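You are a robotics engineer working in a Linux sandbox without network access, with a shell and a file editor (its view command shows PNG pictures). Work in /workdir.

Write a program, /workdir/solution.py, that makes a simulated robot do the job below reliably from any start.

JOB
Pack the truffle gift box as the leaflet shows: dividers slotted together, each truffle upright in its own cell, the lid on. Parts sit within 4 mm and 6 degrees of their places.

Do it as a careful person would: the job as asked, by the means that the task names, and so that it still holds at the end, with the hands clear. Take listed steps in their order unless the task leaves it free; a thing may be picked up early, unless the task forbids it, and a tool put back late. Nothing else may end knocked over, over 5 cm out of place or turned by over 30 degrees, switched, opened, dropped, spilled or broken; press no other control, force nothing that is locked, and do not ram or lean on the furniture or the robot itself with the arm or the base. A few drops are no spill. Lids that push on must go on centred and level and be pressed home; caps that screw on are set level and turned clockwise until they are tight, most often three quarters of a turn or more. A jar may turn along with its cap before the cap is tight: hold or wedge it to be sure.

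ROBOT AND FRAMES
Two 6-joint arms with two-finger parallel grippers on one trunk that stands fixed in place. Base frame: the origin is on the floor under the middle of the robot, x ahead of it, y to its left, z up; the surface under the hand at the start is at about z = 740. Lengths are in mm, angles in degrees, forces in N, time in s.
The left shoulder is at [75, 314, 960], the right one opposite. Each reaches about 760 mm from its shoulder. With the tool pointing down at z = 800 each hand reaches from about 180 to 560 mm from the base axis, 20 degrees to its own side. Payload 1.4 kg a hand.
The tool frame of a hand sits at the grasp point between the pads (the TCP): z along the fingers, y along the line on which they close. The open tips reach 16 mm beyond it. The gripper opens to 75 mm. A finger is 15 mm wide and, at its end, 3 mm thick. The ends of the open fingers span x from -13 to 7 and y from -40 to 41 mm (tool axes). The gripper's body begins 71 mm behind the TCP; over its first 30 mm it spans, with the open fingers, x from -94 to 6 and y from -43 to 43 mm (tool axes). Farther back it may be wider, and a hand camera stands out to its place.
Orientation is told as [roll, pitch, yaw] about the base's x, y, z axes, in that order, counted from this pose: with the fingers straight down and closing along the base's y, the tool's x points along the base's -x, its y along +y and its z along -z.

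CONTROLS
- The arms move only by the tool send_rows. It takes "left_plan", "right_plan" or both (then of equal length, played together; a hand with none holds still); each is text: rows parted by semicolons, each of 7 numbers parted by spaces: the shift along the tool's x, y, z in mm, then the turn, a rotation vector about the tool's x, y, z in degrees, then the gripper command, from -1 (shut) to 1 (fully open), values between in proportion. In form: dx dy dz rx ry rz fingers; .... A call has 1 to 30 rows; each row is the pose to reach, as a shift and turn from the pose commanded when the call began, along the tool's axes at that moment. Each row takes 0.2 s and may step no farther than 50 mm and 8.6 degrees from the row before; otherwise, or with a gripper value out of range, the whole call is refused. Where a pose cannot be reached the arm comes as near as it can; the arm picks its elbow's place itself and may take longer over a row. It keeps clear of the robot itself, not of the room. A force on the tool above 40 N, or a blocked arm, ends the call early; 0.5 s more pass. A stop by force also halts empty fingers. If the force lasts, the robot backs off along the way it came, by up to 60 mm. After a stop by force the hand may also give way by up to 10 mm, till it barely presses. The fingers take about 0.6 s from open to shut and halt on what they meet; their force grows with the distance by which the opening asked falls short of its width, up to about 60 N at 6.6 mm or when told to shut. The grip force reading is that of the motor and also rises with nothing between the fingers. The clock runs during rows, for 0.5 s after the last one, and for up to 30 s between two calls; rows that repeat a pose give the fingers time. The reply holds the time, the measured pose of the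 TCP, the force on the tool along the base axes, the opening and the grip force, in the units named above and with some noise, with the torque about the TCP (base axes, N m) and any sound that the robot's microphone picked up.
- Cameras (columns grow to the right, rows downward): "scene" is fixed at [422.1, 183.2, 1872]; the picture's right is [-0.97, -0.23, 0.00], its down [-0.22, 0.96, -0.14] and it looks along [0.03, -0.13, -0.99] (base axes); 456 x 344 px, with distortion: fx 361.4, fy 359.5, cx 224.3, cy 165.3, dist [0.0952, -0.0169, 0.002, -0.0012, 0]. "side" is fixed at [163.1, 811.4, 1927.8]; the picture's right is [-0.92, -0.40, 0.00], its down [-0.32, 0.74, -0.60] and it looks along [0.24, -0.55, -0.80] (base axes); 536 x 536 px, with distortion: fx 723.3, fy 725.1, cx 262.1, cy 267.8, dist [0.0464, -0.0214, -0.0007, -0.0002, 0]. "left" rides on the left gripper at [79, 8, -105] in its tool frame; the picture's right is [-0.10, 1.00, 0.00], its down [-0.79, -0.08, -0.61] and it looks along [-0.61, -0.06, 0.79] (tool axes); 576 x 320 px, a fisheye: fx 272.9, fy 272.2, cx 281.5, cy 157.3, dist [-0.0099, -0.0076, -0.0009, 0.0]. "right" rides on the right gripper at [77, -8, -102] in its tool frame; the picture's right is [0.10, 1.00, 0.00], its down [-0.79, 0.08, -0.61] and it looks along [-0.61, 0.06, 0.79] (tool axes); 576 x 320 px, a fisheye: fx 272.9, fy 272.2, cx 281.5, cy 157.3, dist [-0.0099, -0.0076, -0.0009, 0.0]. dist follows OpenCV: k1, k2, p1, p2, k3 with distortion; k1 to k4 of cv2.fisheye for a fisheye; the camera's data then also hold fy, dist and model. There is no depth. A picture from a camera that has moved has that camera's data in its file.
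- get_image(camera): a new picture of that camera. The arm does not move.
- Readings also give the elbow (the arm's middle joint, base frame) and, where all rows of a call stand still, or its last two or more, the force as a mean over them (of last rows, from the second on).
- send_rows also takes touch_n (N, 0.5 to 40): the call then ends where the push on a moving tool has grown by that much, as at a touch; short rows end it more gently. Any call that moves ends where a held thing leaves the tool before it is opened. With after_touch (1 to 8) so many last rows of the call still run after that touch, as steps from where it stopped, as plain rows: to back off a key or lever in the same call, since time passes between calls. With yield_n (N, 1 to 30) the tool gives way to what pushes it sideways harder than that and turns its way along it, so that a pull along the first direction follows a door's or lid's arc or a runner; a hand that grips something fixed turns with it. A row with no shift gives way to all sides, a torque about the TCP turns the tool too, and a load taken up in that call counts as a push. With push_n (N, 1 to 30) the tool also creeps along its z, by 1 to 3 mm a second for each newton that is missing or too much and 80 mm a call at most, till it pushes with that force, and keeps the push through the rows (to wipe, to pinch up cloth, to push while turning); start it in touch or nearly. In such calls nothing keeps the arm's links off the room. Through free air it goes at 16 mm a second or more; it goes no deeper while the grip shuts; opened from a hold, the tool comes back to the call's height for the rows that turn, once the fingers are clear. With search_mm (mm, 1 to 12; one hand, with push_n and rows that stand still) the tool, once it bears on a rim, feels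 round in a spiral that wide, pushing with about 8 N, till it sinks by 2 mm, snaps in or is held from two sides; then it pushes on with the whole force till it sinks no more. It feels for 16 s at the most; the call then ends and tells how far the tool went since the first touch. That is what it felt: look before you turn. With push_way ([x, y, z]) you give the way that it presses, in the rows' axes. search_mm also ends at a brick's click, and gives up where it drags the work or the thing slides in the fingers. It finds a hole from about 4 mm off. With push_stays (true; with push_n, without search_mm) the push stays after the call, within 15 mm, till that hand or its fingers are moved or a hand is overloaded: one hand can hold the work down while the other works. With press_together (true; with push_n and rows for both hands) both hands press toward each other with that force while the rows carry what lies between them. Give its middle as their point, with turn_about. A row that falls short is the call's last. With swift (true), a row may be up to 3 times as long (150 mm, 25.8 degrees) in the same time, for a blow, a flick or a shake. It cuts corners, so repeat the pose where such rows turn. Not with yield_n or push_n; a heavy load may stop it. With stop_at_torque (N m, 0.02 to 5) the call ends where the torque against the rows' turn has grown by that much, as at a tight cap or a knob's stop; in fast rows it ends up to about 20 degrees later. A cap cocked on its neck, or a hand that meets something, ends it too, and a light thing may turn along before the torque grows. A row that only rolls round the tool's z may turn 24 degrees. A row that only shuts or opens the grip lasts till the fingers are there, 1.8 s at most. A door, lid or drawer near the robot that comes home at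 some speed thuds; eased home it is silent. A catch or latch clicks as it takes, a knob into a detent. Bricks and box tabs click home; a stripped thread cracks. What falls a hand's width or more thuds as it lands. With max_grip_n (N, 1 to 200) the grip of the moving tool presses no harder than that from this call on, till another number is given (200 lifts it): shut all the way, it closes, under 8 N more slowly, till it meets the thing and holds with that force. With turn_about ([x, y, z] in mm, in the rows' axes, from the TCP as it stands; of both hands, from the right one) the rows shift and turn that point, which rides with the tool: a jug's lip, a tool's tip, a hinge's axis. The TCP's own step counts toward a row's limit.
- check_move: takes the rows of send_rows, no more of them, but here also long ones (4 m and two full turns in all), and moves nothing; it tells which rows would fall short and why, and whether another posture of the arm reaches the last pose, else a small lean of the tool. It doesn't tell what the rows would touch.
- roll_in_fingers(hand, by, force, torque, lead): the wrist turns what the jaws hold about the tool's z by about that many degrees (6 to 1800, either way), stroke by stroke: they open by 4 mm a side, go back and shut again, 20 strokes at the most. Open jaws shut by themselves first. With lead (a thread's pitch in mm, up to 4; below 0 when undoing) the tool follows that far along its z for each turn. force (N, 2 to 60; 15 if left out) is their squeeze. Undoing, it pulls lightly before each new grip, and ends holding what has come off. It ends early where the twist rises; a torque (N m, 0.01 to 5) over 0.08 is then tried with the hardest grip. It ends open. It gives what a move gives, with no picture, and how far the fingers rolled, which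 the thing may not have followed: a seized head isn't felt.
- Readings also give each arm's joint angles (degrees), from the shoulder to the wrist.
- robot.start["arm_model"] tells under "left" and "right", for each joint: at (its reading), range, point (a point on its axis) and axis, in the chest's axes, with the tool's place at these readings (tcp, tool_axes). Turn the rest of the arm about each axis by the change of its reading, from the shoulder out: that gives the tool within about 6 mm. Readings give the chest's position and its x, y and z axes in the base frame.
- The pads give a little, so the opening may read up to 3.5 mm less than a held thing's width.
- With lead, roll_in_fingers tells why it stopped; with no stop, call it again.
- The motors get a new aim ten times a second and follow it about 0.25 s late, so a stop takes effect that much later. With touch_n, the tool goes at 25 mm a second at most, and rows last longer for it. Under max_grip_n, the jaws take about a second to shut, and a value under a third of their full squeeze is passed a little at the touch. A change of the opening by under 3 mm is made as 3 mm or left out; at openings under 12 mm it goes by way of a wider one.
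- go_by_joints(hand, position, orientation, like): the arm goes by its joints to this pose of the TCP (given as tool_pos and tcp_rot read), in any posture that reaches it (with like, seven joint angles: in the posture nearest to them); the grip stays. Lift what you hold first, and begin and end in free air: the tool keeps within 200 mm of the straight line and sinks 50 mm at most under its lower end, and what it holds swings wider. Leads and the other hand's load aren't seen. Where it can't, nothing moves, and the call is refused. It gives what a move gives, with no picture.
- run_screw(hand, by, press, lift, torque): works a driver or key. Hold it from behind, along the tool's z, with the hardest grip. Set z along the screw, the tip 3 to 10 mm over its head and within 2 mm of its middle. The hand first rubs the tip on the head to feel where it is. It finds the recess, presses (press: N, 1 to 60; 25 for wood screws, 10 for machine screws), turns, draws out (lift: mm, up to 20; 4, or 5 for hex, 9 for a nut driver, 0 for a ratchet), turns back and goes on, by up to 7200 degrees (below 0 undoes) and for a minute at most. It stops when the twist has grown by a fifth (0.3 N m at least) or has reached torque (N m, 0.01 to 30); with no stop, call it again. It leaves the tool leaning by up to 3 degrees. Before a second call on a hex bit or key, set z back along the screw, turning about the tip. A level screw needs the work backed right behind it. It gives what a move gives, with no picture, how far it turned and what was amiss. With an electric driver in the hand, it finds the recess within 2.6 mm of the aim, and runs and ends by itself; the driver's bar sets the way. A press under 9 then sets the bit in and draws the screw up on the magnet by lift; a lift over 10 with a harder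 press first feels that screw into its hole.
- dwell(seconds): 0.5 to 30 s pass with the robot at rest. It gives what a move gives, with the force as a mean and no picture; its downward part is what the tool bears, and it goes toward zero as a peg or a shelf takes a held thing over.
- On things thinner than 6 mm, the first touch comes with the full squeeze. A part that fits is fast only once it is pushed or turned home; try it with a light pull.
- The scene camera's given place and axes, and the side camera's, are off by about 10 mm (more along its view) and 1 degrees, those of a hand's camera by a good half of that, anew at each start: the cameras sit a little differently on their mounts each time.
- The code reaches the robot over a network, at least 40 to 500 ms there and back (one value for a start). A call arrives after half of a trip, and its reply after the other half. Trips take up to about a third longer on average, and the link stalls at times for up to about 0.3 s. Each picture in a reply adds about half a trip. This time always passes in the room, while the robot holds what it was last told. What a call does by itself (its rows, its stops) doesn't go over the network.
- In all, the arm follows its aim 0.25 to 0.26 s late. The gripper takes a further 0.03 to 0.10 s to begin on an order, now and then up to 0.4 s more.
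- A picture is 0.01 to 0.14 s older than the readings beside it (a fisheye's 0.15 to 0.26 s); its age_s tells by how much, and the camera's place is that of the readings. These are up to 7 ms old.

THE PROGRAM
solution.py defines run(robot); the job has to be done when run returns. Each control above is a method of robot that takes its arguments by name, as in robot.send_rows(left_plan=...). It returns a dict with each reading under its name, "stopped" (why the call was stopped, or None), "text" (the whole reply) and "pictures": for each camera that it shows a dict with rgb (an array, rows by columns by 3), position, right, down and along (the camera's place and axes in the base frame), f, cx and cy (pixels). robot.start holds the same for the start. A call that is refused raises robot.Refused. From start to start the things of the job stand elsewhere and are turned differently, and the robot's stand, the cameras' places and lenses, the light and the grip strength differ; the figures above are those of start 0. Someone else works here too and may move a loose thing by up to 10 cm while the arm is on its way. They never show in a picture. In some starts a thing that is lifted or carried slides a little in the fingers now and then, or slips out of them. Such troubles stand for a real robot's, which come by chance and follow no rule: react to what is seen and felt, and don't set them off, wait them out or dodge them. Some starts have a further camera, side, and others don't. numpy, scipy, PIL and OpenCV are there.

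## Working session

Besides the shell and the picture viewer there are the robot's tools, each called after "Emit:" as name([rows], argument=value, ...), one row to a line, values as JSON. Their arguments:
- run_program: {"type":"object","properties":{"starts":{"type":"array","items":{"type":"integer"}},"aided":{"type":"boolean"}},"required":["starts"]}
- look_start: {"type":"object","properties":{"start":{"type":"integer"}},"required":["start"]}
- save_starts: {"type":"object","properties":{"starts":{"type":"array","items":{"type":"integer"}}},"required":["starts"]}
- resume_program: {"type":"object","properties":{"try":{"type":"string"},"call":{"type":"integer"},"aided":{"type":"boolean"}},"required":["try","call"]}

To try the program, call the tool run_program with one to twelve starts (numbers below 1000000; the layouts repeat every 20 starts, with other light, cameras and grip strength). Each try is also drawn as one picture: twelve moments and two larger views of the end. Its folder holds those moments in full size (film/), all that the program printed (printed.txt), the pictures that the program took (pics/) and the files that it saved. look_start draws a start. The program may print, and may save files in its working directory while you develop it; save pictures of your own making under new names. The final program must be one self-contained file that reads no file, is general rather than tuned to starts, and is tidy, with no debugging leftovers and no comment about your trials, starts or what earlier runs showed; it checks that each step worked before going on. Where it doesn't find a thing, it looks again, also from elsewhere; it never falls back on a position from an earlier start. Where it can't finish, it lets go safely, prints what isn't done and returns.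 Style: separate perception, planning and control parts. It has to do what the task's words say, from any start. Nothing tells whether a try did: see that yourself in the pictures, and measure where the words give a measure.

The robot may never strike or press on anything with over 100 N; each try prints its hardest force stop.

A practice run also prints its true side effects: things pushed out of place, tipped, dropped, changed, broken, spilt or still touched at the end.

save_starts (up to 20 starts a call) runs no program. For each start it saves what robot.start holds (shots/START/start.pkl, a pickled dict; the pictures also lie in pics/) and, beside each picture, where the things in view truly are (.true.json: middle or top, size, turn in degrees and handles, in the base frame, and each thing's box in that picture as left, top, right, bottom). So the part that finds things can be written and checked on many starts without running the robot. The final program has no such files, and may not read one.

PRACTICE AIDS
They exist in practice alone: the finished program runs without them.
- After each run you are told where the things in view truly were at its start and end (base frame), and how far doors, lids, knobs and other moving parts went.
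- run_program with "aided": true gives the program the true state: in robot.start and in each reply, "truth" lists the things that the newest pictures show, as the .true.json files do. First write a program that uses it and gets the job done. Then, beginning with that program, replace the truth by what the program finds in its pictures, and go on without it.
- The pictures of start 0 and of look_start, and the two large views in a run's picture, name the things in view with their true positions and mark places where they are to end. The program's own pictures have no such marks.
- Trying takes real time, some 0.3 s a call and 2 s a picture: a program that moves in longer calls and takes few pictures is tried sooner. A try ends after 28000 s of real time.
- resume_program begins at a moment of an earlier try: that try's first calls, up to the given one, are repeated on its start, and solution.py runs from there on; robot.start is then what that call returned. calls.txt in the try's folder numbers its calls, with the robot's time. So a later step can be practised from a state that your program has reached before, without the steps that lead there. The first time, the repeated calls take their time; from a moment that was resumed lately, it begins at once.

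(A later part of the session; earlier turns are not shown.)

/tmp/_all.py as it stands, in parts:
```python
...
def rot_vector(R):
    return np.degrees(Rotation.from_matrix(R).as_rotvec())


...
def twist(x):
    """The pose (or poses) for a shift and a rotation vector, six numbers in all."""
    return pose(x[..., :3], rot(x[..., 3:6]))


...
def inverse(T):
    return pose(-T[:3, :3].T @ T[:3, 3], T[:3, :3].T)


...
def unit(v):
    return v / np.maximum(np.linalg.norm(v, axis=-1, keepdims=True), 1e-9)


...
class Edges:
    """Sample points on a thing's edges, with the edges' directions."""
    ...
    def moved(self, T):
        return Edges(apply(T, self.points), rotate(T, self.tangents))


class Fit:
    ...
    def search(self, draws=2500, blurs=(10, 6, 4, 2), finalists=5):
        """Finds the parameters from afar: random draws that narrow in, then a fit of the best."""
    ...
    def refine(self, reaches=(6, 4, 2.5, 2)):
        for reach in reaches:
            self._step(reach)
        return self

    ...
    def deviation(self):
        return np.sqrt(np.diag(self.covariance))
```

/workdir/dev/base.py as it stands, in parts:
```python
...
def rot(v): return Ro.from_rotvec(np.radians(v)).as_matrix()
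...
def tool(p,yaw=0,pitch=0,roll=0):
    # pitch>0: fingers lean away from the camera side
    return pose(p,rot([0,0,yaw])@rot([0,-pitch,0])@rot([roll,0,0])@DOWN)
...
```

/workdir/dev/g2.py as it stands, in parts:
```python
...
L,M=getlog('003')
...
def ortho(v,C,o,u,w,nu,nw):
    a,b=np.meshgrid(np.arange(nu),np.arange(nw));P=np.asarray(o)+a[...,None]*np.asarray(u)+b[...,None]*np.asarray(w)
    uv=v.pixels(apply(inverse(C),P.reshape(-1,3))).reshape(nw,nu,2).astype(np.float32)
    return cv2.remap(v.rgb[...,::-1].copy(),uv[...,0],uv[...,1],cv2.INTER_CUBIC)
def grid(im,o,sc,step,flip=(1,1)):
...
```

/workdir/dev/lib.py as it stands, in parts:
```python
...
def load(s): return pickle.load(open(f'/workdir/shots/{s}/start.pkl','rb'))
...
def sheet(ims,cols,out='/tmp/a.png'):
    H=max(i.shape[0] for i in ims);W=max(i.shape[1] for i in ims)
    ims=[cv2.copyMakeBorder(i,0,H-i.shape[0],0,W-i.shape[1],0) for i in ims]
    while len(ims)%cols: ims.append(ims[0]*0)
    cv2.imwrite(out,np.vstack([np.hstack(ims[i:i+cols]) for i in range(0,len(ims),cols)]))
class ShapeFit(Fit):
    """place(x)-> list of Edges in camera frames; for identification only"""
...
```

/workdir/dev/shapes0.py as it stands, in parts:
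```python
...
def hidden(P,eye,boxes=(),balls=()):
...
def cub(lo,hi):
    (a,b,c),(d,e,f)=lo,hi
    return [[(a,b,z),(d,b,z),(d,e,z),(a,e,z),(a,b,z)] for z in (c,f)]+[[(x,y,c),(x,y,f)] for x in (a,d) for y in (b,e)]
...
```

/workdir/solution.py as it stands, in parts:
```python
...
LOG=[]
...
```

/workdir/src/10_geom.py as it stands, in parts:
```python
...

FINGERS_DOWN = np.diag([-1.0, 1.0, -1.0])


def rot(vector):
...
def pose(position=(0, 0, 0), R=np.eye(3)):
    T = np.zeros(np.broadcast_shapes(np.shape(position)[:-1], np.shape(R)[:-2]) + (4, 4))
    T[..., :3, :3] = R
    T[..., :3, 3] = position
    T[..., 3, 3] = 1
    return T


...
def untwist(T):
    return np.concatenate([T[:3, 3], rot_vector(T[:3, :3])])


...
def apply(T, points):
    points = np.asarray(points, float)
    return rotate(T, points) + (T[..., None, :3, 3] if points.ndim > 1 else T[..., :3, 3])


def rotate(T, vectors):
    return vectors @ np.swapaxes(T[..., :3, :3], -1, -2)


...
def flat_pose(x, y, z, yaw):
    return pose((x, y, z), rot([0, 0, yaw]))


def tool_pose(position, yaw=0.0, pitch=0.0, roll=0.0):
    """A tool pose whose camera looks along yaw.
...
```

View /tmp/a.png

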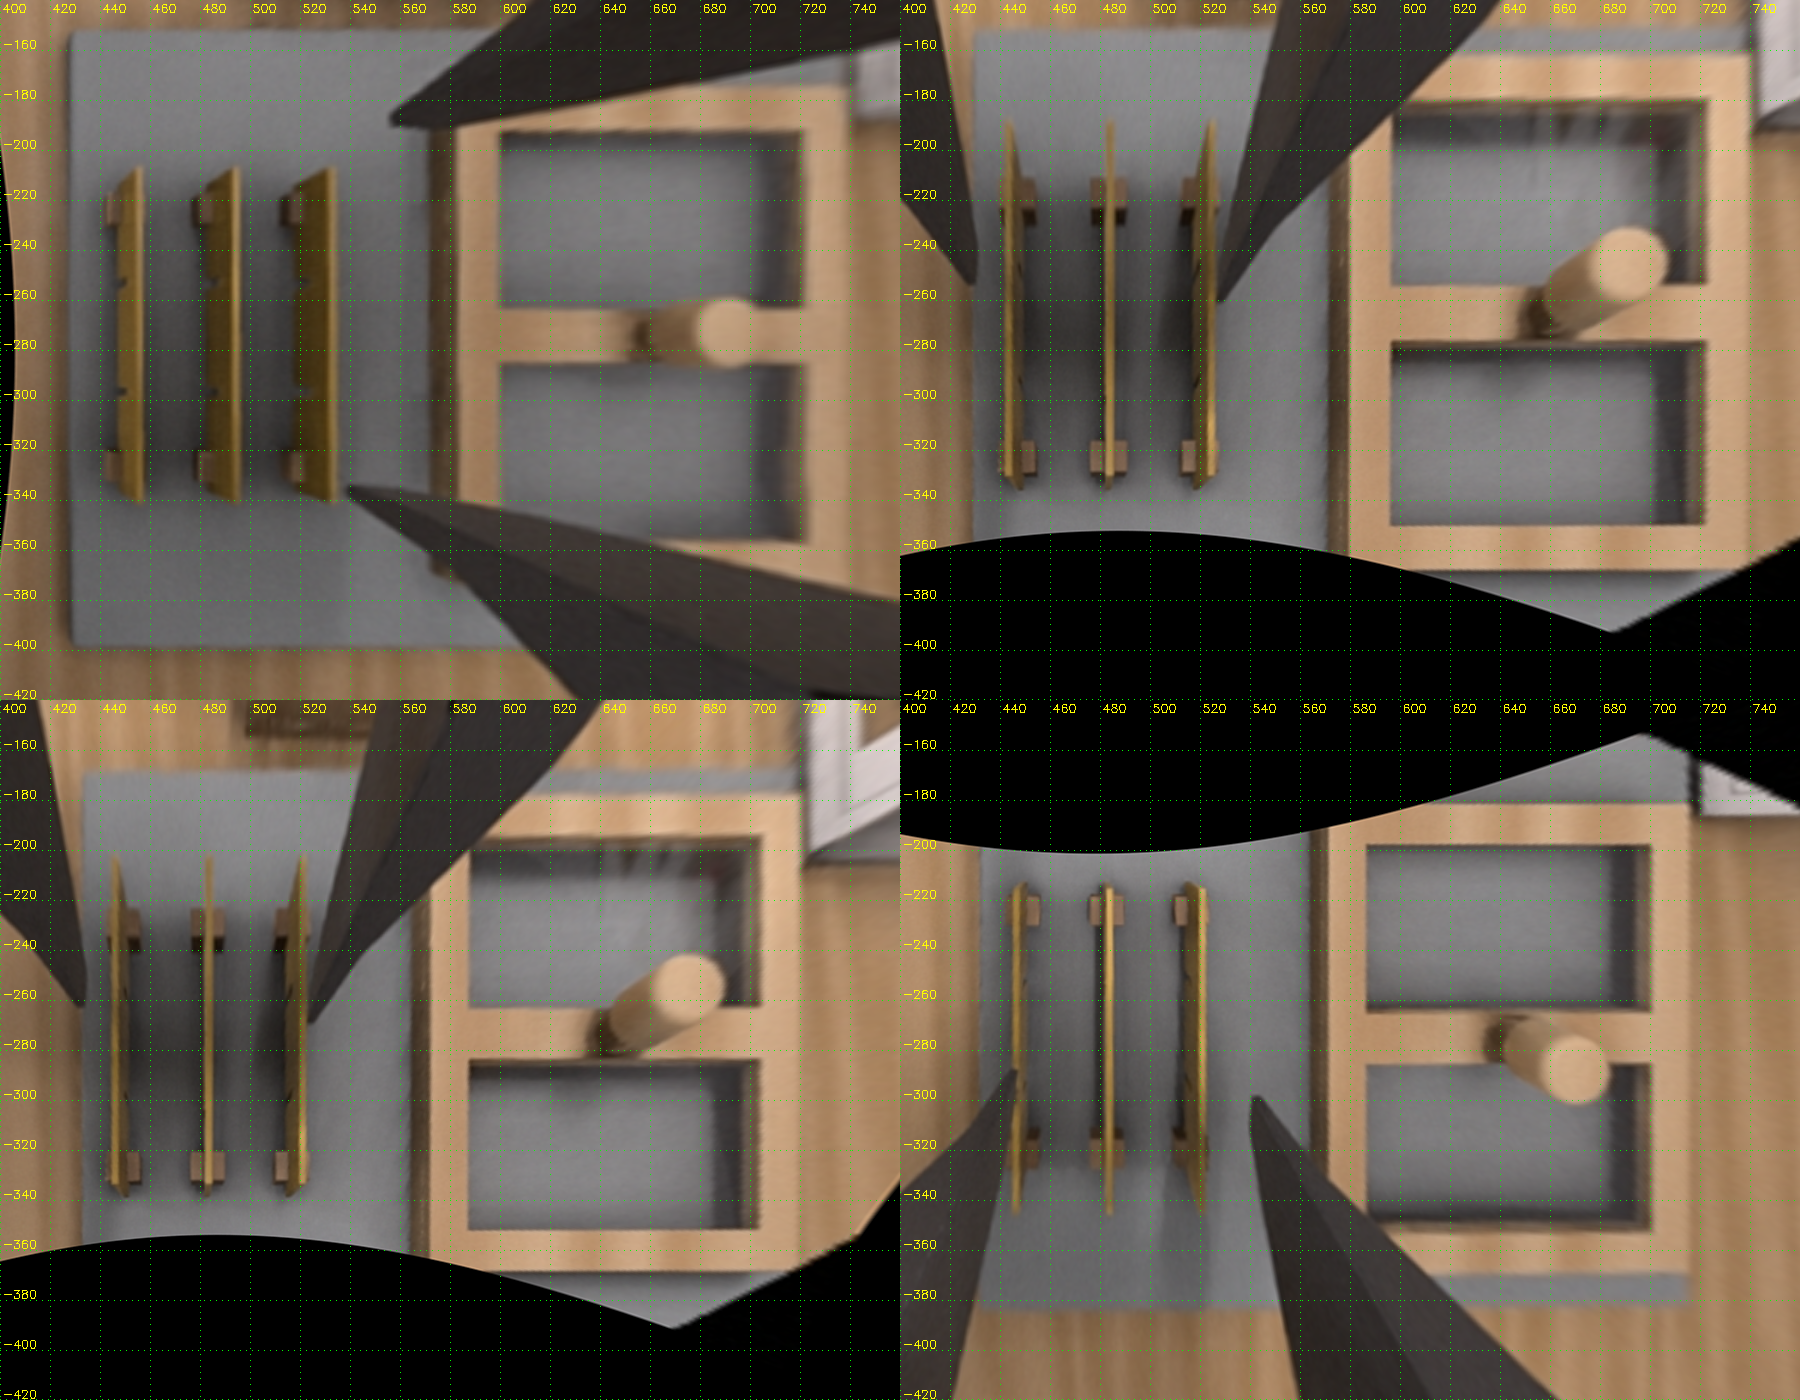

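```bash
cd /workdir/dev; cat > g7.py <<'E'
from shapes0 import *
from g2 import ortho,grid,L,M
res=pickle.load(open('/tmp/rmat.pkl','rb'))
DV=[((x-1,-336,748),(x+1,-214,770)) for x in (448,483,518)]
def sample(ls,n=16):
    P=[];D=[]
    for l in ls:
        l=np.array(l,float)
        for a,b in zip(l[:-1],l[1:]):
            k=n if np.linalg.norm(b-a)>40 else 4
            P.append(a+(np.arange(k)[:,None]+.5)/k*(b-a));D.append(np.tile(unit(b-a),(k,1)))
    return Edges(np.vstack(P),np.vstack(D))
def rc(x0,x1,y0,y1,z): return [(x0,y0,z),(x1,y0,z),(x1,y1,z),(x0,y1,z),(x0,y0,z)]
names='cx cy a b h fw bar kr kt kb mx0 mx1 my0 my1'.split()
p0=np.array([644,-275,73,94,761,16,10,11.5,787,771,429,736,-399,-151.])
def model(p,eye):
    cx,cy,a,b,h,fw,bar,kr,kt,kb,mx0,mx1,my0,my1=p
    E_=sample([l for d in DV for l in cub(*d)]+cub((cx-a,cy-b,748),(cx+a,cy+b,h))+[rc(cx-a+fw,cx+a-fw,cy+bar,cy+b-fw,h),rc(cx-a+fw,cx+a-fw,cy-b+fw,cy-bar,h),rc(mx0,mx1,my0,my1,748)],20)
    t=np.linspace(0,2*np.pi,24,endpoint=False);c=np.stack([np.cos(t),np.sin(t),0*t],1);tt=np.stack([-np.sin(t),np.cos(t),0*t],1)
    E_+=Edges(c*kr+[cx,cy,kt],tt)
    d=np.arctan2(eye[1]-cy,eye[0]-cx);t=d+np.linspace(-1.3,1.3,12);c=np.stack([np.cos(t),np.sin(t),0*t],1);tt=np.stack([-np.sin(t),np.cos(t),0*t],1)
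    E_+=Edges(c*kr+[cx,cy,kb],tt)
    for s in (1,-1):
        t=d+s*1.5;E_+=Edges([[cx+kr*np.cos(t),cy+kr*np.sin(t),z] for z in np.linspace(kb+2,kt-2,6)],[[0,0,1]]*6)
    return E_
def vis(p,eye):
    cx,cy,a,b,h=p[:5]
    return ~hidden(model(p,eye).points,eye,DV+[((cx-a,cy-b,748),(cx+a,cy+b,h))])
for i in (42,43):
    T=L[i]['T'].copy();T[:3,:3]=rot([3.5,-3.5,-3.5])@T[:3,:3];T[:3,3]+=[0,0,5];res[i]=T
    eye=(T@L[i]['M'])[:3,3];E_=model(p0,eye)[vis(p0,eye)]
    f=Fit([(L[i]['view'],E_,lambda x:inverse(L[i]['M'])@twist(x)@inverse(T))],[5,5,5,2,2,2.]).search();res[i]=T@inverse(twist(f.x));print(f.support)
ids=list(res);p=p0.copy()
for it in range(3):
    eye={i:(res[i]@L[i]['M'])[:3,3] for i in ids};V={i:vis(p,eye[i]) for i in ids}
    def place(x): return [model(p+x[:14],eye[i])[V[i]].moved(inverse(L[i]['M'])@twist(x[14+6*k:20+6*k])@inverse(res[i])) for k,i in enumerate(ids)]
    f=ShapeFit([L[i]['view'] for i in ids],place,[3]*14+[2,2,2,1,1,1]*len(ids)).refine((6,4,3,2) if it==0 else (3,2,1.5))
    p=p+f.x[:14];print(dict(zip(names,p.round(1).tolist())),f.deviation[:14],f.support)
    for k,i in enumerate(ids): res[i]=res[i]@inverse(twist(f.x[14+6*k:20+6*k]))
pickle.dump(res,open('/tmp/rmat2.pkl','wb'))
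for i in ids: print(i,res[i][:3,3]-L[i]['T'][:3,3],rot_vector(res[i][:3,:3]@L[i]['T'][:3,:3].T))
a=grid(ortho(L[43]['view'],res[43]@L[43]['M'],[p[0]-p[2],-175,775],[0,-.11,0],[0,0,-.11],1800,320),(-175,775),.11,5,(-1,-1))
b=grid(ortho(L[43]['view'],res[43]@L[43]['M'],[p[0],-175,795],[0,-.11,0],[0,0,-.11],1800,420),(-175,795),.11,5,(-1,-1))
c=grid(ortho(L[40]['view'],res[40]@L[40]['M'],[447,-175,775],[0,-.11,0],[0,0,-.11],1800,320),(-175,775),.11,5,(-1,-1))
sheet([a,b,c],1)
E
python g7.py
```

```text
left [ 0.18 -1.04  8.2  -0.57 -0.75 -0.3 ] 0.998046875 [0.27 0.32 0.23 0.16 0.11 0.09]
right [ 5.41  2.63 14.34  0.07 -0.26 -0.12] 1.0 [0.28 0.34 0.25 0.17 0.11 0.09]
0.8605442176870748
0.7446808510638298
{'cx': 643.5, 'cy': -274.9, 'a': 72.8, 'b': 93.3, 'h': 761.6, 'fw': 15.4, 'bar': 10.0, 'kr': 11.7, 'kt': 783.7, 'kb': 770.6, 'mx0': 428.4, 'mx1': 735.4, 'my0': -397.9, 'my1': -151.7} [0.21 0.11 0.14 0.11 0.1  0.07 0.06 0.07 0.13 0.16 0.11 0.95 0.19 0.22] 0.9018801410105758
{'cx': 643.5, 'cy': -274.9, 'a': 72.8, 'b': 93.3, 'h': 761.6, 'fw': 15.4, 'bar': 10.0, 'kr': 11.7, 'kt': 783.7, 'kb': 770.5, 'mx0': 428.4, 'mx1': 735.3, 'my0': -397.9, 'my1': -151.7} [0.21 0.11 0.14 0.11 0.1  0.07 0.06 0.07 0.13 0.16 0.11 0.95 0.19 0.23] 0.9033078880407125
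{'cx': 643.5, 'cy': -274.9, 'a': 72.8, 'b': 93.3, 'h': 761.6, 'fw': 15.4, 'bar': 10.0, 'kr': 11.7, 'kt': 783.7, 'kb': 770.5, 'mx0': 428.4, 'mx1': 735.3, 'my0': -397.9, 'my1': -151.7} [0.21 0.11 0.14 0.11 0.1  0.07 0.06 0.07 0.13 0.16 0.11 0.95 0.19 0.23] 0.902720688980231
33 [-0.14 -0.71  0.84] [ 2.88 -3.44 -4.84]
34 [-0.44 -0.33  0.3 ] [ 2.81 -3.35 -4.88]
35 [-5.26 -2.88  0.46] [ 3.2  -2.32 -5.14]
36 [-2.91 -4.37  4.38] [ 2.66 -1.41 -4.59]
37 [-3.44 -2.04  5.05] [ 3.96 -1.78 -3.9 ]
38 [ 2.14 -0.58  4.43] [ 3.67 -4.44 -3.57]
39 [ 3.61 -4.27  5.87] [ 2.14 -3.36 -4.68]
40 [-2.72 -1.27  8.79] [ 4.84 -3.05 -1.84]
41 [-1.4   0.23  3.87] [ 3.98 -3.17 -3.66]
42 [-2.7   0.11  5.45] [ 4.38 -3.04 -2.99]
43 [-6.79 -1.64  5.3 ] [ 4.96 -2.39 -1.53]
```

View /tmp/a.png

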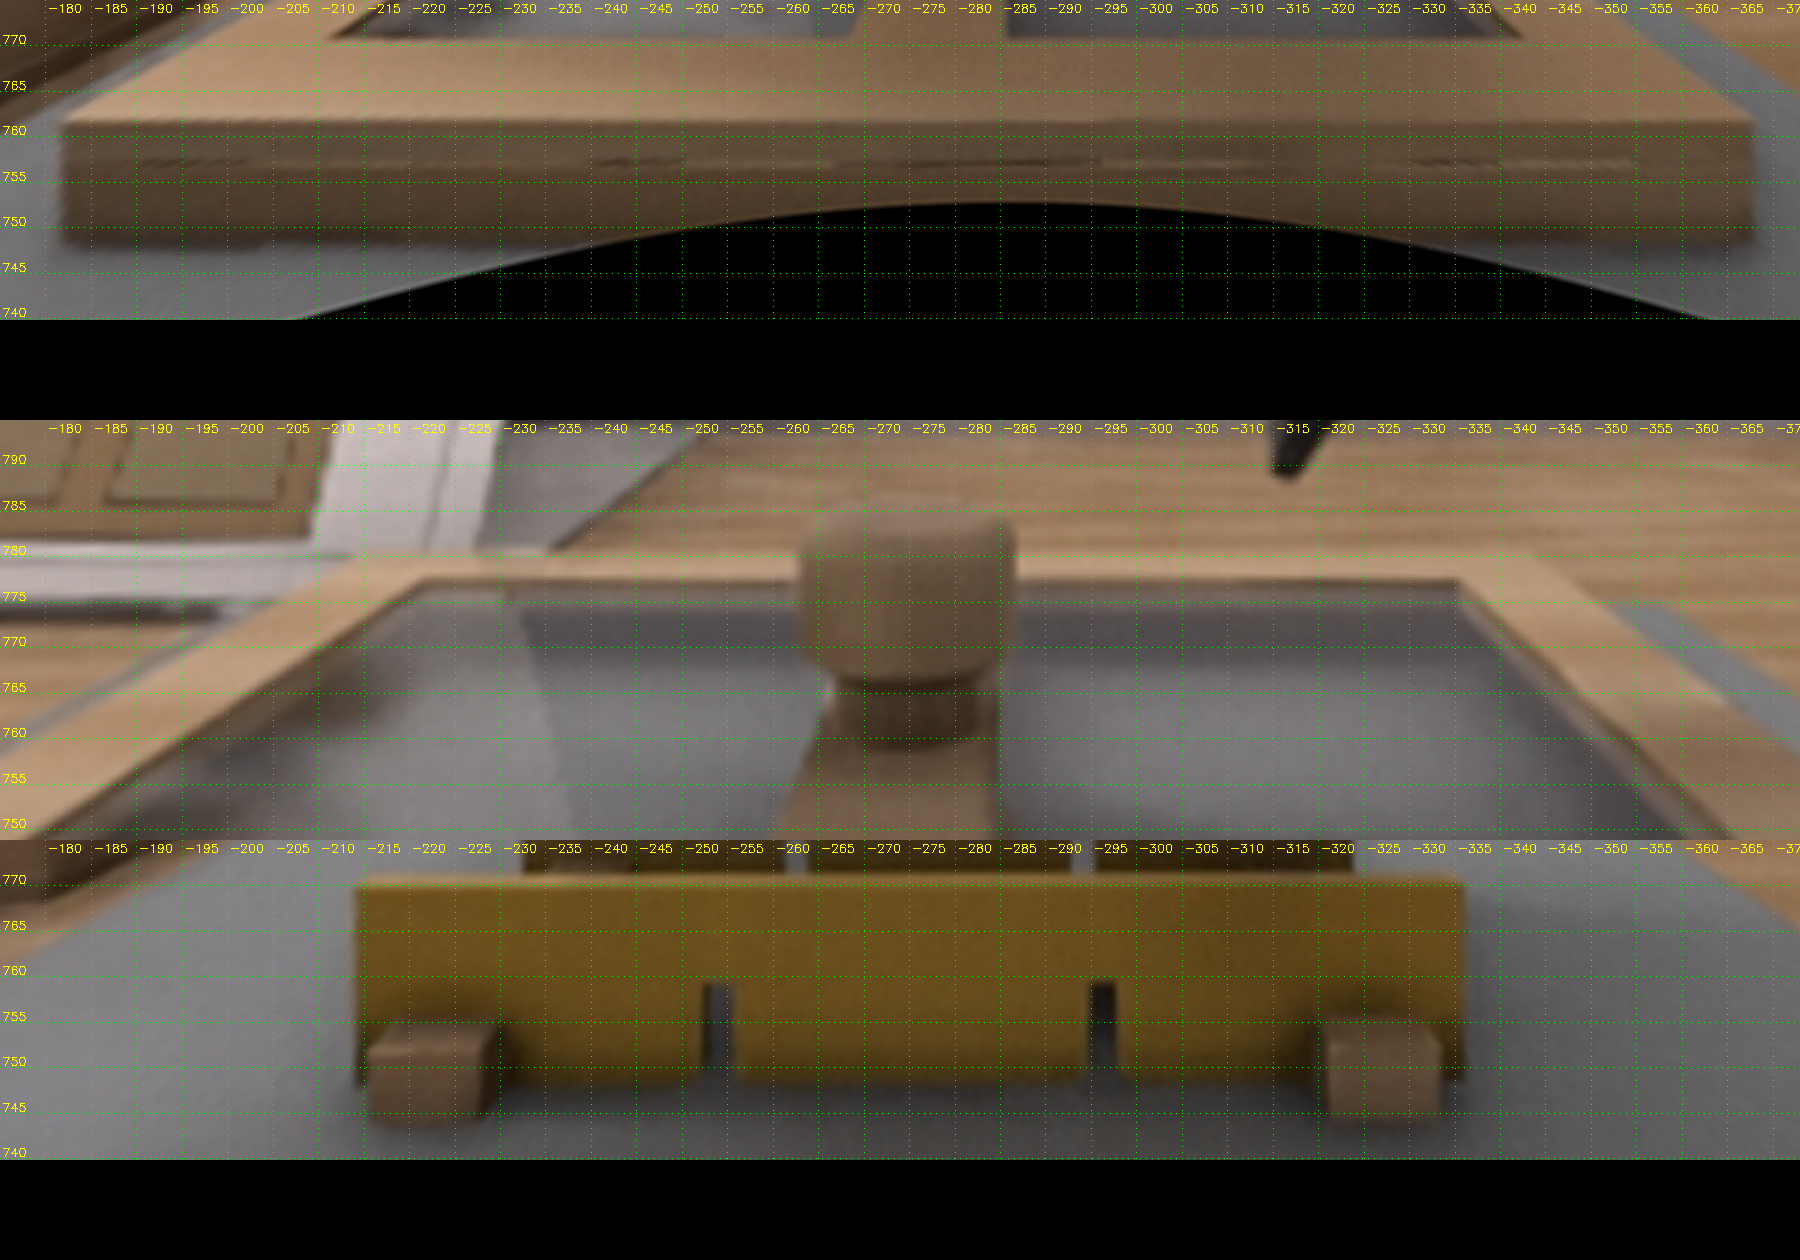

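```bash
cd /workdir/dev; cat > ../src/20_kin.py <<'E'


class Kinematics:
    """The arm's chain: swing, shoulder, elbow, wrist pitch, wrist roll, tool spin."""

    UPPER, FORE, WRIST = 264.0, 252.24, 74.0
    TOOL = pose((-44.0, 0.0, -166.3), FINGERS_DOWN)
    LOW = np.array([-140.0, -80.0, 12.0, -250.0, -85.0, -115.0])
    HIGH = np.array([140.0, 115.0, 158.0, -80.0, 85.0, 115.0])

    def __init__(self, side):
        self.root = np.array([60.0, 300.0 * side, 960.0])

    def frames(self, q):
        """The pose of each link at its joint, then that of the tool."""
        offsets = (self.root, (20, 0, 0), (0, 0, self.UPPER), (0, 0, self.FORE), (0, 0, -self.WRIST), (0, 0, 0))
        frames, T = [], np.eye(4)
        for k, (offset, axis) in enumerate(zip(offsets, JOINT_AXES)):
            T = T @ pose(offset, rot(q[..., k, None] * axis))
            frames.append(T)
        return frames + [T @ self.TOOL]

    def forward(self, q):
        return self.frames(q)[-1]

    def solve(self, T):
        """The joint angles for a tool pose, and how many mm the arm has to spare."""
        wrist = T @ inverse(self.TOOL)
        x, y, z = wrist[:3, 3] - self.root
        swing = np.degrees(np.arctan2(y, x))
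        pitch, roll, spin = Rotation.from_matrix(rot([0, 0, -swing]) @ wrist[:3, :3]).as_euler("YXZ", degrees=True)
        out = np.hypot(x, y) - 20 + self.WRIST * np.sin(np.radians(pitch))
        up = z + self.WRIST * np.cos(np.radians(pitch))
        span = np.hypot(out, up)
        bend = np.arccos(np.clip((span ** 2 - self.UPPER ** 2 - self.FORE ** 2) / (2 * self.UPPER * self.FORE), -1, 1))
        shoulder = np.arctan2(out, up) - np.arctan2(self.FORE * np.sin(bend), self.UPPER + self.FORE * np.cos(bend))
        shoulder, bend = np.degrees([shoulder, bend])
        return np.array([swing, shoulder, bend, pitch - shoulder - bend, roll, spin]), self.UPPER + self.FORE - span

    def loads(self, q):
        """The torques of the arm's own weight about its joints, in kg m."""
        frames = self.frames(q)
        masses = ((1, 1.0, (0, 0, 130)), (2, 1.0, (0, 0, 125)), (3, 0.4, (0, 0, -40)), (5, 0.9, (-10, 0, -60)))
        torques = np.zeros(6)
        for link, mass, centre in masses:
            for k in range(link + 1):
                lever = apply(frames[link], centre) - frames[k][:3, 3]
                torques[k] += np.cross(lever, [0, 0, -mass]) @ rotate(frames[k], JOINT_AXES[k]) / 1000
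        return torques
E
python - <<'E'
s=open('/workdir/src/10_geom.py').read()
s=s.replace("FINGERS_DOWN = np.diag([-1.0, 1.0, -1.0])\n","FINGERS_DOWN = np.diag([-1.0, 1.0, -1.0])\nJOINT_AXES = np.eye(3)[[2, 1, 1, 1, 0, 2]]\n")
open('/workdir/src/10_geom.py','w').write(s)
E
cat > g8.py <<'E'
from shapes0 import *
from g2 import L,M
from scipy.optimize import least_squares
lm=dict(pickle.load(open('/tmp/lmat.pkl','rb')));rm=pickle.load(open('/tmp/rmat2.pkl','rb'));bc=pickle.load(open('/tmp/boxC.pkl','rb'))
B=flat_pose(381,0,740,-73)
bx={i:B@inverse(c)@inverse(L[i]['M']) for i,c in bc.items() if i not in(56,57)}
for h,side,D in (('left',1,{**lm,**bx}),('right',-1,{**rm,**bx})):
    K=Kinematics(side);ids=[i for i in D if L[i]['hand']==h]
    Q={i:K.solve(L[i]['T'])[0] for i in ids}
    print(h,abs(K.forward(Q[ids[0]])-L[ids[0]]['T']).max(),Q[ids[0]],L[ids[0]]['read'][h+'_joint angles'])
    for i in ids: print(i,Q[i],K.solve(D[i])[0]-Q[i],K.loads(Q[i]))
    def r(x,show=False):
        out=[]
        for i in ids:
            T=K.forward(Q[i]+x[:6]+x[6:12]*K.loads(Q[i]))@twist(x[12:18])
            d=np.r_[D[i][:3,3]-T[:3,3],rot_vector(D[i][:3,:3]@T[:3,:3].T)]
            if show: print(i,d)
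            out+=[d/[.7,.7,.7,.3,.3,.3]]
        return np.r_[np.ravel(out),x[:12]/5,x[12:18]/[1,1,1,.3,.3,.3]]
    s=least_squares(r,np.zeros(18),loss='soft_l1');print(s.x);r(s.x,True)
E
python g8.py
```

```text
left [ 0.18 -1.04  8.2  -0.57 -0.75 -0.3 ] 0.998046875 [0.27 0.32 0.23 0.16 0.11 0.09]
right [ 5.41  2.63 14.34  0.07 -0.26 -0.12] 1.0 [0.28 0.34 0.25 0.17 0.11 0.09]
left 3.410605131648481e-13 [  6.13  55.41  43.85 -99.76  -0.05  -5.83] [-6.1, 55.4, 0.0, 57.5, 66.5, 90.0, -5.8]
7 [  6.13  55.41  43.85 -99.76  -0.05  -5.83] [ 0.6  -7.49 11.88 -8.2  -1.35  1.72] [ 0.    1.05  0.44 -0.01 -0.    0.  ]
8 [  6.2   48.02  46.43 -94.45   0.    -5.9 ] [ 0.34  5.49 -9.6   8.02 -0.93  1.77] [ 0.    0.99  0.44 -0.01 -0.    0.  ]
9 [  -1.51   53.88   50.14 -108.49   -2.26  -28.  ] [ 0.36  4.3  -7.62  7.11 -0.51  1.91] [ 0.    1.04  0.44  0.   -0.    0.  ]
10 [  13.38   58.22   41.99 -105.29    1.16   16.15] [-0.04  4.88 -8.99  7.79 -0.51  2.1 ] [ 0.    1.08  0.45  0.    0.   -0.  ]
11 [   0.79   55.46   49.83 -104.99   -0.2   -90.29] [ 0.55  4.83 -8.65  8.09 -0.78  1.91] [ 0.    1.04  0.44 -0.   -0.01 -0.  ]
12 [ -5.05  66.2   24.43 -85.57  -0.71 -85.4 ] [  0.39   8.89 -15.28  11.53  -0.6    1.55] [ 0.    1.11  0.44 -0.01 -0.01 -0.  ]
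13 [   5.9    48.62   56.33 -124.41   -2.34   -6.03] [ 0.06  3.63 -5.95  6.04 -0.68  2.  ] [ 0.    1.03  0.47  0.04  0.   -0.  ]
14 [   5.22   60.76   38.25 -124.31   -2.22   -4.9 ] [ 0.39  5.28 -9.72  8.47 -0.69  1.94] [0.   1.14 0.5  0.05 0.   0.  ]
15 [   5.41   62.53   40.53 -137.95   -3.03   -4.76] [  0.18   5.57 -10.41   9.26  -0.62   1.95] [0.   1.17 0.51 0.07 0.   0.  ]
16 [   5.99   48.64   56.13 -124.65   -2.27   -5.44] [ 0.24  3.7  -6.15  6.2  -0.96  1.84] [ 0.    1.03  0.48  0.04  0.   -0.  ]
17 [  6.06  55.15  43.69 -99.1   -0.33  -5.86] [ 0.53 -7.81 12.38 -8.48 -1.57  1.63] [ 0.    1.04  0.44 -0.01 -0.   -0.  ]
18 [  5.94  58.01  38.15 -96.63  -0.35  -5.84] [ 0.49 -7.45 11.93 -7.64 -1.28  1.74] [ 0.    1.07  0.44 -0.01 -0.   -0.  ]
19 [  5.95  55.55  43.57 -98.68  -0.36  -5.85] [ 0.48 -5.99  9.62 -6.28 -1.27  1.72] [ 0.    1.05  0.44 -0.01 -0.   -0.  ]
20 [  6.92  55.57  43.23 -98.65  -0.39  -6.52] [ 0.24 -6.26  9.93 -6.49 -1.05  1.86] [ 0.    1.05  0.44 -0.01 -0.   -0.  ]
21 [  5.91  55.25  44.4  -99.32  -0.37  -5.91] [ 0.62 -5.96  9.5  -6.24 -1.18  1.74] [ 0.    1.04  0.44 -0.01 -0.   -0.  ]
22 [  5.9   55.07  42.72 -97.64  -0.39  -5.9 ] [ 0.69 -8.27 13.35 -9.15 -1.27  1.62] [ 0.    1.04  0.44 -0.01 -0.   -0.  ]
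23 [  5.89  55.13  43.89 -98.98  -0.4   -5.89] [ 0.85 -7.58 12.01 -8.17 -1.6   1.36] [ 0.    1.04  0.44 -0.01 -0.   -0.  ]
24 [   3.68   22.65  120.78 -187.87   -2.43   -2.98] [ 0.75  2.69 -3.53  4.59 -1.17  1.62] [0.   0.64 0.36 0.09 0.   0.  ]
61 [ -38.3    48.09   56.25 -104.79    0.29   54.9 ] [ 1.23  2.7  -4.29  5.09  0.27  0.69] [ 0.    0.98  0.43 -0.    0.01 -0.  ]
62 [ -41.64   53.57   46.62 -100.51   -0.02   14.04] [ 1.56  2.99 -4.77  5.32 -0.1   0.61] [ 0.    1.03  0.44 -0.01  0.   -0.  ]
63 [ -44.95   53.47   47.43 -100.58    0.01  -20.25] [ 1.69  2.59 -3.81  4.86 -0.27  0.57] [ 0.    1.03  0.44 -0.01 -0.   -0.  ]
66 [ -43.3    39.16   72.62 -129.93   -7.28  -21.13] [ 1.38  2.22 -2.8   4.64 -0.5   0.51] [0.   0.92 0.46 0.03 0.   0.  ]
67 [ -46.32   37.61   69.81 -107.51   -0.4   -64.18] [ 1.75  2.33 -3.04  4.63 -0.39  0.36] [ 0.    0.88  0.43 -0.   -0.01 -0.  ]
[ 0.03  4.36 -5.35  6.32 -0.15  2.07  0.   -1.08 -1.06 -2.49  1.63  0.03  2.23  1.41  0.88  0.4  -0.39 -0.07]
7 [-0.86 -0.5   4.61  0.05 -7.27  0.15]
8 [ 8.2  -0.37 -0.23 -0.42  0.4  -0.03]
9 [ 4.4  -0.6   0.06  0.18  0.2   0.1 ]
10 [ 7.32 -0.64  0.64 -0.21  0.44 -0.1 ]
11 [ 1.14  0.28 -0.23 -0.23  0.12  0.32]
12 [ 0.01 -0.56 -6.94 -0.01  1.09 -0.21]
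13 [ 2.48 -2.48 -1.06 -0.11  0.43 -0.14]
14 [ 4.08  0.98 -0.28 -0.12  0.92  0.12]
15 [ 3.12 -0.83 -1.09 -0.07  1.41 -0.05]
16 [ 2.57 -1.53 -0.78 -0.34  0.44 -0.19]
17 [-1.46 -1.74  4.6  -0.18 -7.39 -0.02]
18 [-0.16 -1.    5.22  0.01 -6.58  0.06]
19 [-0.3  -1.18  2.8  -0.04 -6.1   0.04]
20 [-0.08 -2.41  3.63  0.3  -6.25 -0.06]
21 [-0.46  0.13  3.04  0.06 -6.15  0.2 ]
22 [-2.48  0.26  3.5   0.13 -7.52  0.14]
23 [-1.72  0.8   4.3  -0.23 -7.24  0.04]
24 [-6.2   0.72  1.51 -0.13  0.05 -0.09]
61 [ 8.13  8.87 -1.53  0.33  0.05 -0.25]
62 [ 9.71  7.5  -1.95  0.34  0.02 -0.01]
63 [ 7.54  8.28 -2.75  0.26 -0.13  0.07]
66 [ 1.46 10.67 -2.8   0.61 -0.16 -0.2 ]
67 [ 2.52 10.68 -3.16 -0.03 -0.29 -0.06]
right 1.1368683772161603e-13 [   3.08   48.93   55.49 -104.8    -0.42   -3.28] [3.1, 48.9, 0.0, 69.2, 61.5, 90.4, 3.2]
33 [   3.08   48.93   55.49 -104.8    -0.42   -3.28] [-1.48 -4.04  6.61 -6.19  2.6  -3.46] [ 0.    0.99  0.43 -0.01 -0.   -0.  ]
34 [  3.23  44.83  52.36 -96.98  -0.19  -3.23] [-1.45 -4.18  6.66 -6.02  2.57 -3.5 ] [ 0.    0.96  0.44 -0.01 -0.   -0.  ]
35 [   9.39   43.85   72.36 -116.09   -0.08   80.21] [-1.45 -3.04  4.8  -4.62  2.73 -3.75] [ 0.    0.92  0.4  -0.    0.01  0.  ]
36 [   1.34   41.84   74.45 -116.83   19.69   88.37] [-1.64 -2.74  3.98 -3.84  2.55 -3.25] [ 0.    0.9   0.41  0.   -0.01  0.  ]
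37 [   3.93   36.77   84.75 -136.7    13.33   39.54] [-1.74 -2.87  4.28 -4.24  3.08 -3.28] [ 0.    0.86  0.42  0.03 -0.01  0.  ]
38 [   1.55   36.52   84.02 -134.67  -14.3   -44.46] [-1.45 -3.14  4.78 -5.44  2.88 -3.11] [0.   0.86 0.42 0.03 0.01 0.  ]
39 [  -2.49   42.46   73.99 -116.67   -0.39  -87.21] [-1.42 -3.06  4.49 -4.71  2.21 -3.34] [ 0.    0.9   0.41  0.   -0.01  0.  ]
40 [   4.17   27.5   110.69 -177.69   -3.02   -3.3 ] [-1.82 -2.59  3.85 -4.51  3.49 -3.08] [ 0.    0.72  0.38  0.08  0.   -0.  ]
41 [   3.16   53.8    45.86 -114.63   -0.99   -2.95] [-1.26 -4.54  7.88 -6.71  2.99 -3.4 ] [ 0.    1.07  0.47  0.03  0.   -0.  ]
42 [   2.52   64.27   27.29 -116.45   -1.07   -2.74] [-1.13 -6.37 11.92 -8.77  3.   -3.57] [0.   1.17 0.5  0.05 0.   0.  ]
43 [   2.8    49.87   69.28 -163.12   -1.92   -2.3 ] [-1.37 -2.98  5.99 -5.56  3.32 -3.56] [0.   1.05 0.48 0.09 0.   0.  ]
48 [  46.32   40.98   64.61 -115.62   -1.24   -6.42] [ 0.19 -3.28  5.99 -5.4   1.86 -4.99] [ 0.    0.93  0.45  0.01  0.   -0.  ]
49 [  40.71   53.28   47.63 -100.97   -0.13  -23.41] [-0.24 -4.51  8.51 -7.05  1.95 -4.94] [ 0.    1.03  0.44 -0.01 -0.   -0.  ]
50 [  40.78   54.67   50.66 -105.29   -0.09  -23.48] [-0.28 -4.17  8.03 -6.87  1.86 -4.97] [ 0.    1.03  0.43 -0.01 -0.   -0.  ]
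51 [  40.65   52.24   54.78 -115.62   -3.56  -23.57] [-0.15 -3.98  7.8  -6.75  1.97 -4.74] [ 0.    1.03  0.45  0.01 -0.    0.  ]
52 [  44.62   53.66   46.91 -100.72   -0.16   17.08] [-0.27 -4.16  8.06 -6.72  2.25 -5.02] [ 0.    1.03  0.44 -0.01  0.   -0.  ]
53 [  47.91   48.5    56.82 -104.82   -0.05   58.59] [-0.13 -3.1   6.24 -5.59  2.32 -5.22] [ 0.    0.98  0.43 -0.01  0.01  0.  ]
54 [  48.05   50.26   58.81 -108.94   -0.03   58.65] [-0.19 -3.05  6.1  -5.55  2.36 -5.13] [ 0.    0.99  0.42 -0.01  0.01  0.  ]
55 [  52.14   55.99   48.45 -104.43    0.     55.16] [ 0.03 -3.23  6.78 -5.86  2.42 -5.04] [ 0.    1.04  0.43 -0.01  0.01 -0.  ]
58 [ 50.82  52.93  41.2  -88.67  -8.15  55.99] [ 0.03 -3.8   7.61 -6.27  2.62 -5.31] [ 0.    1.02  0.43 -0.02  0.01 -0.  ]
59 [  37.76   47.33   58.77 -105.87   -0.22  -65.46] [ 0.9  -1.71  2.68 -2.16  0.69 -6.38] [ 0.    0.97  0.43 -0.   -0.01 -0.  ]
60 [  36.09   46.18   65.57 -113.46   -9.55  -78.67] [-0.13 -3.39  6.05 -5.33  1.59 -4.94] [ 0.    0.95  0.42  0.    0.   -0.  ]
[-0.63 -5.84  1.91 -4.76  2.29 -4.33 -0.    3.12  7.07 -2.79  4.91 -0.    0.45 -0.78  0.14 -0.15 -0.33  0.06]
33 [ 0.71 -5.32  2.29  0.17 -0.75  0.09]
34 [ 0.11 -5.05  2.38  0.15 -0.66  0.08]
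35 [-0.7  -4.48  0.21  0.01  0.01 -0.19]
36 [ 0.84 -6.17  1.52 -0.09 -0.13 -0.01]
37 [ 1.28 -5.49  0.58  0.12  0.21  0.1 ]
38 [ 3.13 -4.83  0.88  0.3  -0.07  0.52]
39 [ 2.   -6.58  1.53  0.22 -0.18  0.28]
40 [ 1.41 -5.6  -3.73 -0.16  1.05  0.5 ]
41 [-0.53 -3.5   5.76  0.29 -0.96  0.49]
42 [-3.75 -2.94  9.01  0.19 -1.25  0.5 ]
43 [-0.44 -4.34  1.74  0.02  0.02  0.48]
48 [-5.21  3.31 -0.93 -0.47 -0.07  0.11]
49 [-4.67 -0.15 -0.59 -0.02 -0.42 -0.17]
50 [-4.05 -0.36 -1.17 -0.15 -0.39 -0.25]
51 [-4.7   0.8  -0.82 -0.04 -0.3   0.05]
52 [-5.59 -0.   -1.09 -0.07 -0.28 -0.28]
53 [-6.    0.74 -2.73 -0.39 -0.1  -0.34]
54 [-5.71  0.55 -2.48 -0.34 -0.08 -0.31]
55 [-7.61  1.   -2.27 -0.27 -0.09 -0.  ]
58 [-8.11  1.11 -2.66 -0.03 -0.16 -0.27]
59 [-4.29  6.28  0.62 -2.02  0.57 -0.5 ]
60 [-2.5   0.01 -0.81 -0.39 -0.07 -0.11]
```

```bash
cd /workdir; cat > dev/e3.py <<'E'
import pickle
np.set_printoptions(precision=2,suppress=True,linewidth=170)
def from_rpy(a): return Rotation.from_euler('xyz',a,degrees=True).as_matrix()@FINGERS_DOWN
def run(robot):
    h='left';K=Kinematics(1);LOG=[]
    T=tool_pose([400,150,830],-90)
    r=robot.go_by_joints(hand=h,position=T[:3,3].tolist(),orientation=[0,0,-90]);cmd=T
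    def send(qs,tag):
        nonlocal cmd
        rows=[' '.join('%.4f'%v for v in [*untwist(inverse(cmd)@K.forward(q)),1]) for q in qs]
        r=robot.send_rows(left_plan=';'.join(rows));cmd=K.forward(qs[-1])
        m=pose(r[h+'_tool_pos'],from_rpy(r[h+'_tcp_rot']));qm=K.solve(m)[0]
        LOG.append((tag,r['t'],qs[-1].copy(),qm,m,r[h+'_ft_force'],r[h+'_joint angles']))
        if len(LOG)<3: print(r['text'])
    q0=K.solve(T)[0];q=q0.copy();rng=np.random.default_rng(0)
    for i in range(8): send([q],'hold')
    for d in [1]*14+[-1]*28+[1]*28+[-1]*14:
        q=q+d*0.05*np.array([1,1,-1,1,2,2]);send([q],'ramp')
    for i in range(50):
        q=q0+rng.normal(size=6)*0.5;send([q],'rand')
        if i%5==0: send([q]*3,'rhold')
    for i in range(12):
        q=q0+rng.normal(size=6)*1.5
        send([q]+[q+a*np.array([1,1,-1,1,2,2]) for a in np.repeat([.8,-.65,.5,-.4,.3,-.2,.1,0],2)],'dither')
    pickle.dump(LOG,open('log.pkl','wb'))
E
cat src/10_geom.py src/20_kin.py dev/e3.py > solution.py
```

```text
(no output)
```

Emit:
run_program(starts=[0], aided=true)

```text
start 0: the program crashed; ended at 180 s after 164 calls; force stops 0; side effects: none; picture: runs/004_start0/film.png
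truly, at the start (base frame, mm): gift box middle [569.0, -40.0, 759.0], turned -92.0 degrees; long divider middle [658.0, 350.0, 759.0], turned -90.0 degrees; long divider middle [698.0, 350.0, 759.0], turned -90.0 degrees; short divider middle [448.0, -275.0, 759.0], turned -90.0 degrees; short divider middle [483.0, -275.0, 759.0], turned -90.0 degrees; short divider middle [518.0, -275.0, 759.0], turned -90.0 degrees; carob truffle middle [468.0, 437.0, 763.0], turned -90.0 degrees; carob truffle middle [468.0, 379.0, 763.0], turned -90.0 degrees; carob truffle middle [468.0, 321.0, 763.0], turned -90.0 degrees; carob truffle middle [468.0, 263.0, 763.0], turned -90.0 degrees; coconut truffle middle [528.0, 437.0, 763.0], turned -90.0 degrees; coconut truffle middle [528.0, 379.0, 763.0], turned -90.0 degrees; coconut truffle middle [528.0, 321.0, 763.0], turned -90.0 degrees; coconut truffle middle [528.0, 263.0, 763.0], turned -90.0 degrees; raspberry truffle middle [588.0, 437.0, 763.0], turned -90.0 degrees; raspberry truffle middle [588.0, 379.0, 763.0], turned -90.0 degrees
truly, at the end (base frame, mm): gift box middle [569.0, -40.0, 759.0], turned -92.0 degrees; long divider middle [658.0, 350.0, 759.0], turned -90.0 degrees; long divider middle [698.0, 350.0, 759.0], turned -90.0 degrees; short divider middle [448.0, -275.0, 759.0], turned -90.0 degrees; short divider middle [483.0, -275.0, 759.0], turned -90.0 degrees; short divider middle [518.0, -275.0, 759.0], turned -90.0 degrees; carob truffle middle [468.0, 437.0, 763.0], turned -90.0 degrees; carob truffle middle [468.0, 379.0, 763.0], turned -90.0 degrees; carob truffle middle [468.0, 321.0, 763.0], turned -90.0 degrees; carob truffle middle [468.0, 263.0, 763.0], turned -90.0 degrees; coconut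 truffle middle [528.0, 437.0, 763.0], turned -90.0 degrees; coconut truffle middle [528.0, 379.0, 763.0], turned -90.0 degrees; coconut truffle middle [528.0, 321.0, 763.0], turned -90.0 degrees; coconut truffle middle [528.0, 263.0, 763.0], turned -90.0 degrees; raspberry truffle middle [588.0, 437.0, 763.0], turned -90.0 degrees; raspberry truffle middle [588.0, 379.0, 763.0], turned -90.0 degrees
: 2.5
left_tool_pos: [399.3, 149.9, 830.7]
left_tcp_rot: [0.1, -0.2, -89.6]
left_ft_force: [0.3, -0.2, 1.8]
left_mean force: [0.36, -0.2, 1.37]
left_wrist_torque: [0.0, 0.01, 0.02]
left_gripper_width: 74.9
left_grip_force: 0.1
left_joint angles: [29.7, 33.0, 0.0, 96.7, 50.1, 89.9, -59.9]
left_elbow: [201.9, 218.9, 1181.0]
right_tool_pos: [287.1, -421.0, 960.8]
right_tcp_rot: [-0.5, 0.0, -0.3]
right_ft_force: [0.5, -0.5, 0.3]
right_mean force: [0.08, -0.27, 0.4]
right_wrist_torque: [0.03, 0.01, 0.03]
right_gripper_width: 74.9
right_grip_force: 0.0
right_joint angles: [-23.8, 5.3, 0.0, 103.4, 71.1, 90.5, -23.5]
right_elbow: [101.0, -318.0, 1223.0]
left joints allow a turn about the tool's z of: [50.0, -190.0]
chest position: [-0.2, -0.2, 960.0]
chest axes: [[1.0, 0.0, 0.0], [0.0, 1.0, 0.0], [0.0, 0.0, 1.0]]
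t: 3.4
left_tool_pos: [399.2, 149.9, 830.7]
left_tcp_rot: [0.1, -0.2, -89.6]
left_ft_force: [0.2, 0.1, 1.5]
left_mean force: [-0.04, -0.24, 1.12]
left_wrist_torque: [0.01, 0.01, 0.08]
left_gripper_width: 74.9
left_grip_force: 0.0
left_joint angles: [29.7, 33.0, 0.0, 96.7, 50.1, 89.9, -59.9]
left_elbow: [201.9, 218.9, 1181.0]
right_tool_pos: [287.1, -421.0, 960.8]
right_tcp_rot: [-0.5, 0.0, -0.3]
right_ft_force: [-1.2, -1.1, 0.5]
right_mean force: [0.0, -0.27, 0.23]
right_wrist_torque: [0.02, 0.0, 0.01]
right_gripper_width: 74.9
right_grip_force: 0.0
right_joint angles: [-23.8, 5.3, 0.0, 103.4, 71.1, 90.5, -23.5]
right_elbow: [101.0, -318.0, 1223.0]
left joints allow a turn about the tool's z of: [50.0, -190.0]
chest position: [-0.2, -0.2, 960.0]
chest axes: [[1.0, 0.0, 0.0], [0.0, 1.0, 0.0], [0.0, 0.0, 1.0]]
Traceback (most recent call last):
  File "solution.py", line 163, in run
    send([q]+[q+a*np.array([1,1,-1,1,2,2]) for a in np.repeat([.8,-.65,.5,-.4,.3,-.2,.1,0],2)],'dither')
    ~~~~^^^^^^^^^^^^^^^^^^^^^^^^^^^^^^^^^^^^^^^^^^^^^^^^^^^^^^^^^^^^^^^^^^^^^^^^^^^^^^^^^^^^^^^^^^^^^^^^
  File "solution.py", line 150, in send
    r=robot.send_rows(left_plan=';'.join(rows));cmd=K.forward(qs[-1])
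Refused: row 1 steps farther than a row can; nothing moved
```

```bash
cd /workdir; python - <<'E'
s=open('dev/e3.py').read()
s=s.replace("q0+rng.normal(size=6)*1.5","q0+rng.normal(size=6)*.7").replace("        if len(LOG)<3: print(r['text'])\n","        pickle.dump(LOG,open('log.pkl','wb'))\n")
open('dev/e3.py','w').write(s)
E
cat src/10_geom.py src/20_kin.py dev/e3.py > solution.py
```

```text
(no output)
```

Emit:
run_program(starts=[0], aided=true)

```text
start 0: the program ran to its end; ended at 188 s after 165 calls; force stops 0; side effects: none; picture: runs/005_start0/film.png
truly, at the start (base frame, mm): gift box middle [569.0, -40.0, 759.0], turned -92.0 degrees; long divider middle [658.0, 350.0, 759.0], turned -90.0 degrees; long divider middle [698.0, 350.0, 759.0], turned -90.0 degrees; short divider middle [448.0, -275.0, 759.0], turned -90.0 degrees; short divider middle [483.0, -275.0, 759.0], turned -90.0 degrees; short divider middle [518.0, -275.0, 759.0], turned -90.0 degrees; carob truffle middle [468.0, 437.0, 763.0], turned -90.0 degrees; carob truffle middle [468.0, 379.0, 763.0], turned -90.0 degrees; carob truffle middle [468.0, 321.0, 763.0], turned -90.0 degrees; carob truffle middle [468.0, 263.0, 763.0], turned -90.0 degrees; coconut truffle middle [528.0, 437.0, 763.0], turned -90.0 degrees; coconut truffle middle [528.0, 379.0, 763.0], turned -90.0 degrees; coconut truffle middle [528.0, 321.0, 763.0], turned -90.0 degrees; coconut truffle middle [528.0, 263.0, 763.0], turned -90.0 degrees; raspberry truffle middle [588.0, 437.0, 763.0], turned -90.0 degrees; raspberry truffle middle [588.0, 379.0, 763.0], turned -90.0 degrees
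truly, at the end (base frame, mm): gift box middle [569.0, -40.0, 759.0], turned -92.0 degrees; long divider middle [658.0, 350.0, 759.0], turned -90.0 degrees; long divider middle [698.0, 350.0, 759.0], turned -90.0 degrees; short divider middle [448.0, -275.0, 759.0], turned -90.0 degrees; short divider middle [483.0, -275.0, 759.0], turned -90.0 degrees; short divider middle [518.0, -275.0, 759.0], turned -90.0 degrees; carob truffle middle [468.0, 437.0, 763.0], turned -90.0 degrees; carob truffle middle [468.0, 379.0, 763.0], turned -90.0 degrees; carob truffle middle [468.0, 321.0, 763.0], turned -90.0 degrees; carob truffle middle [468.0, 263.0, 763.0], turned -90.0 degrees; coconut truffle middle [528.0, 437.0, 763.0], turned -90.0 degrees; coconut truffle middle [528.0, 379.0, 763.0], turned -90.0 degrees; coconut truffle middle [528.0, 321.0, 763.0], turned -90.0 degrees; coconut truffle middle [528.0, 263.0, 763.0], turned -90.0 degrees; raspberry truffle middle [588.0, 437.0, 763.0], turned -90.0 degrees; raspberry truffle middle [588.0, 379.0, 763.0], turned -90.0 degrees
```

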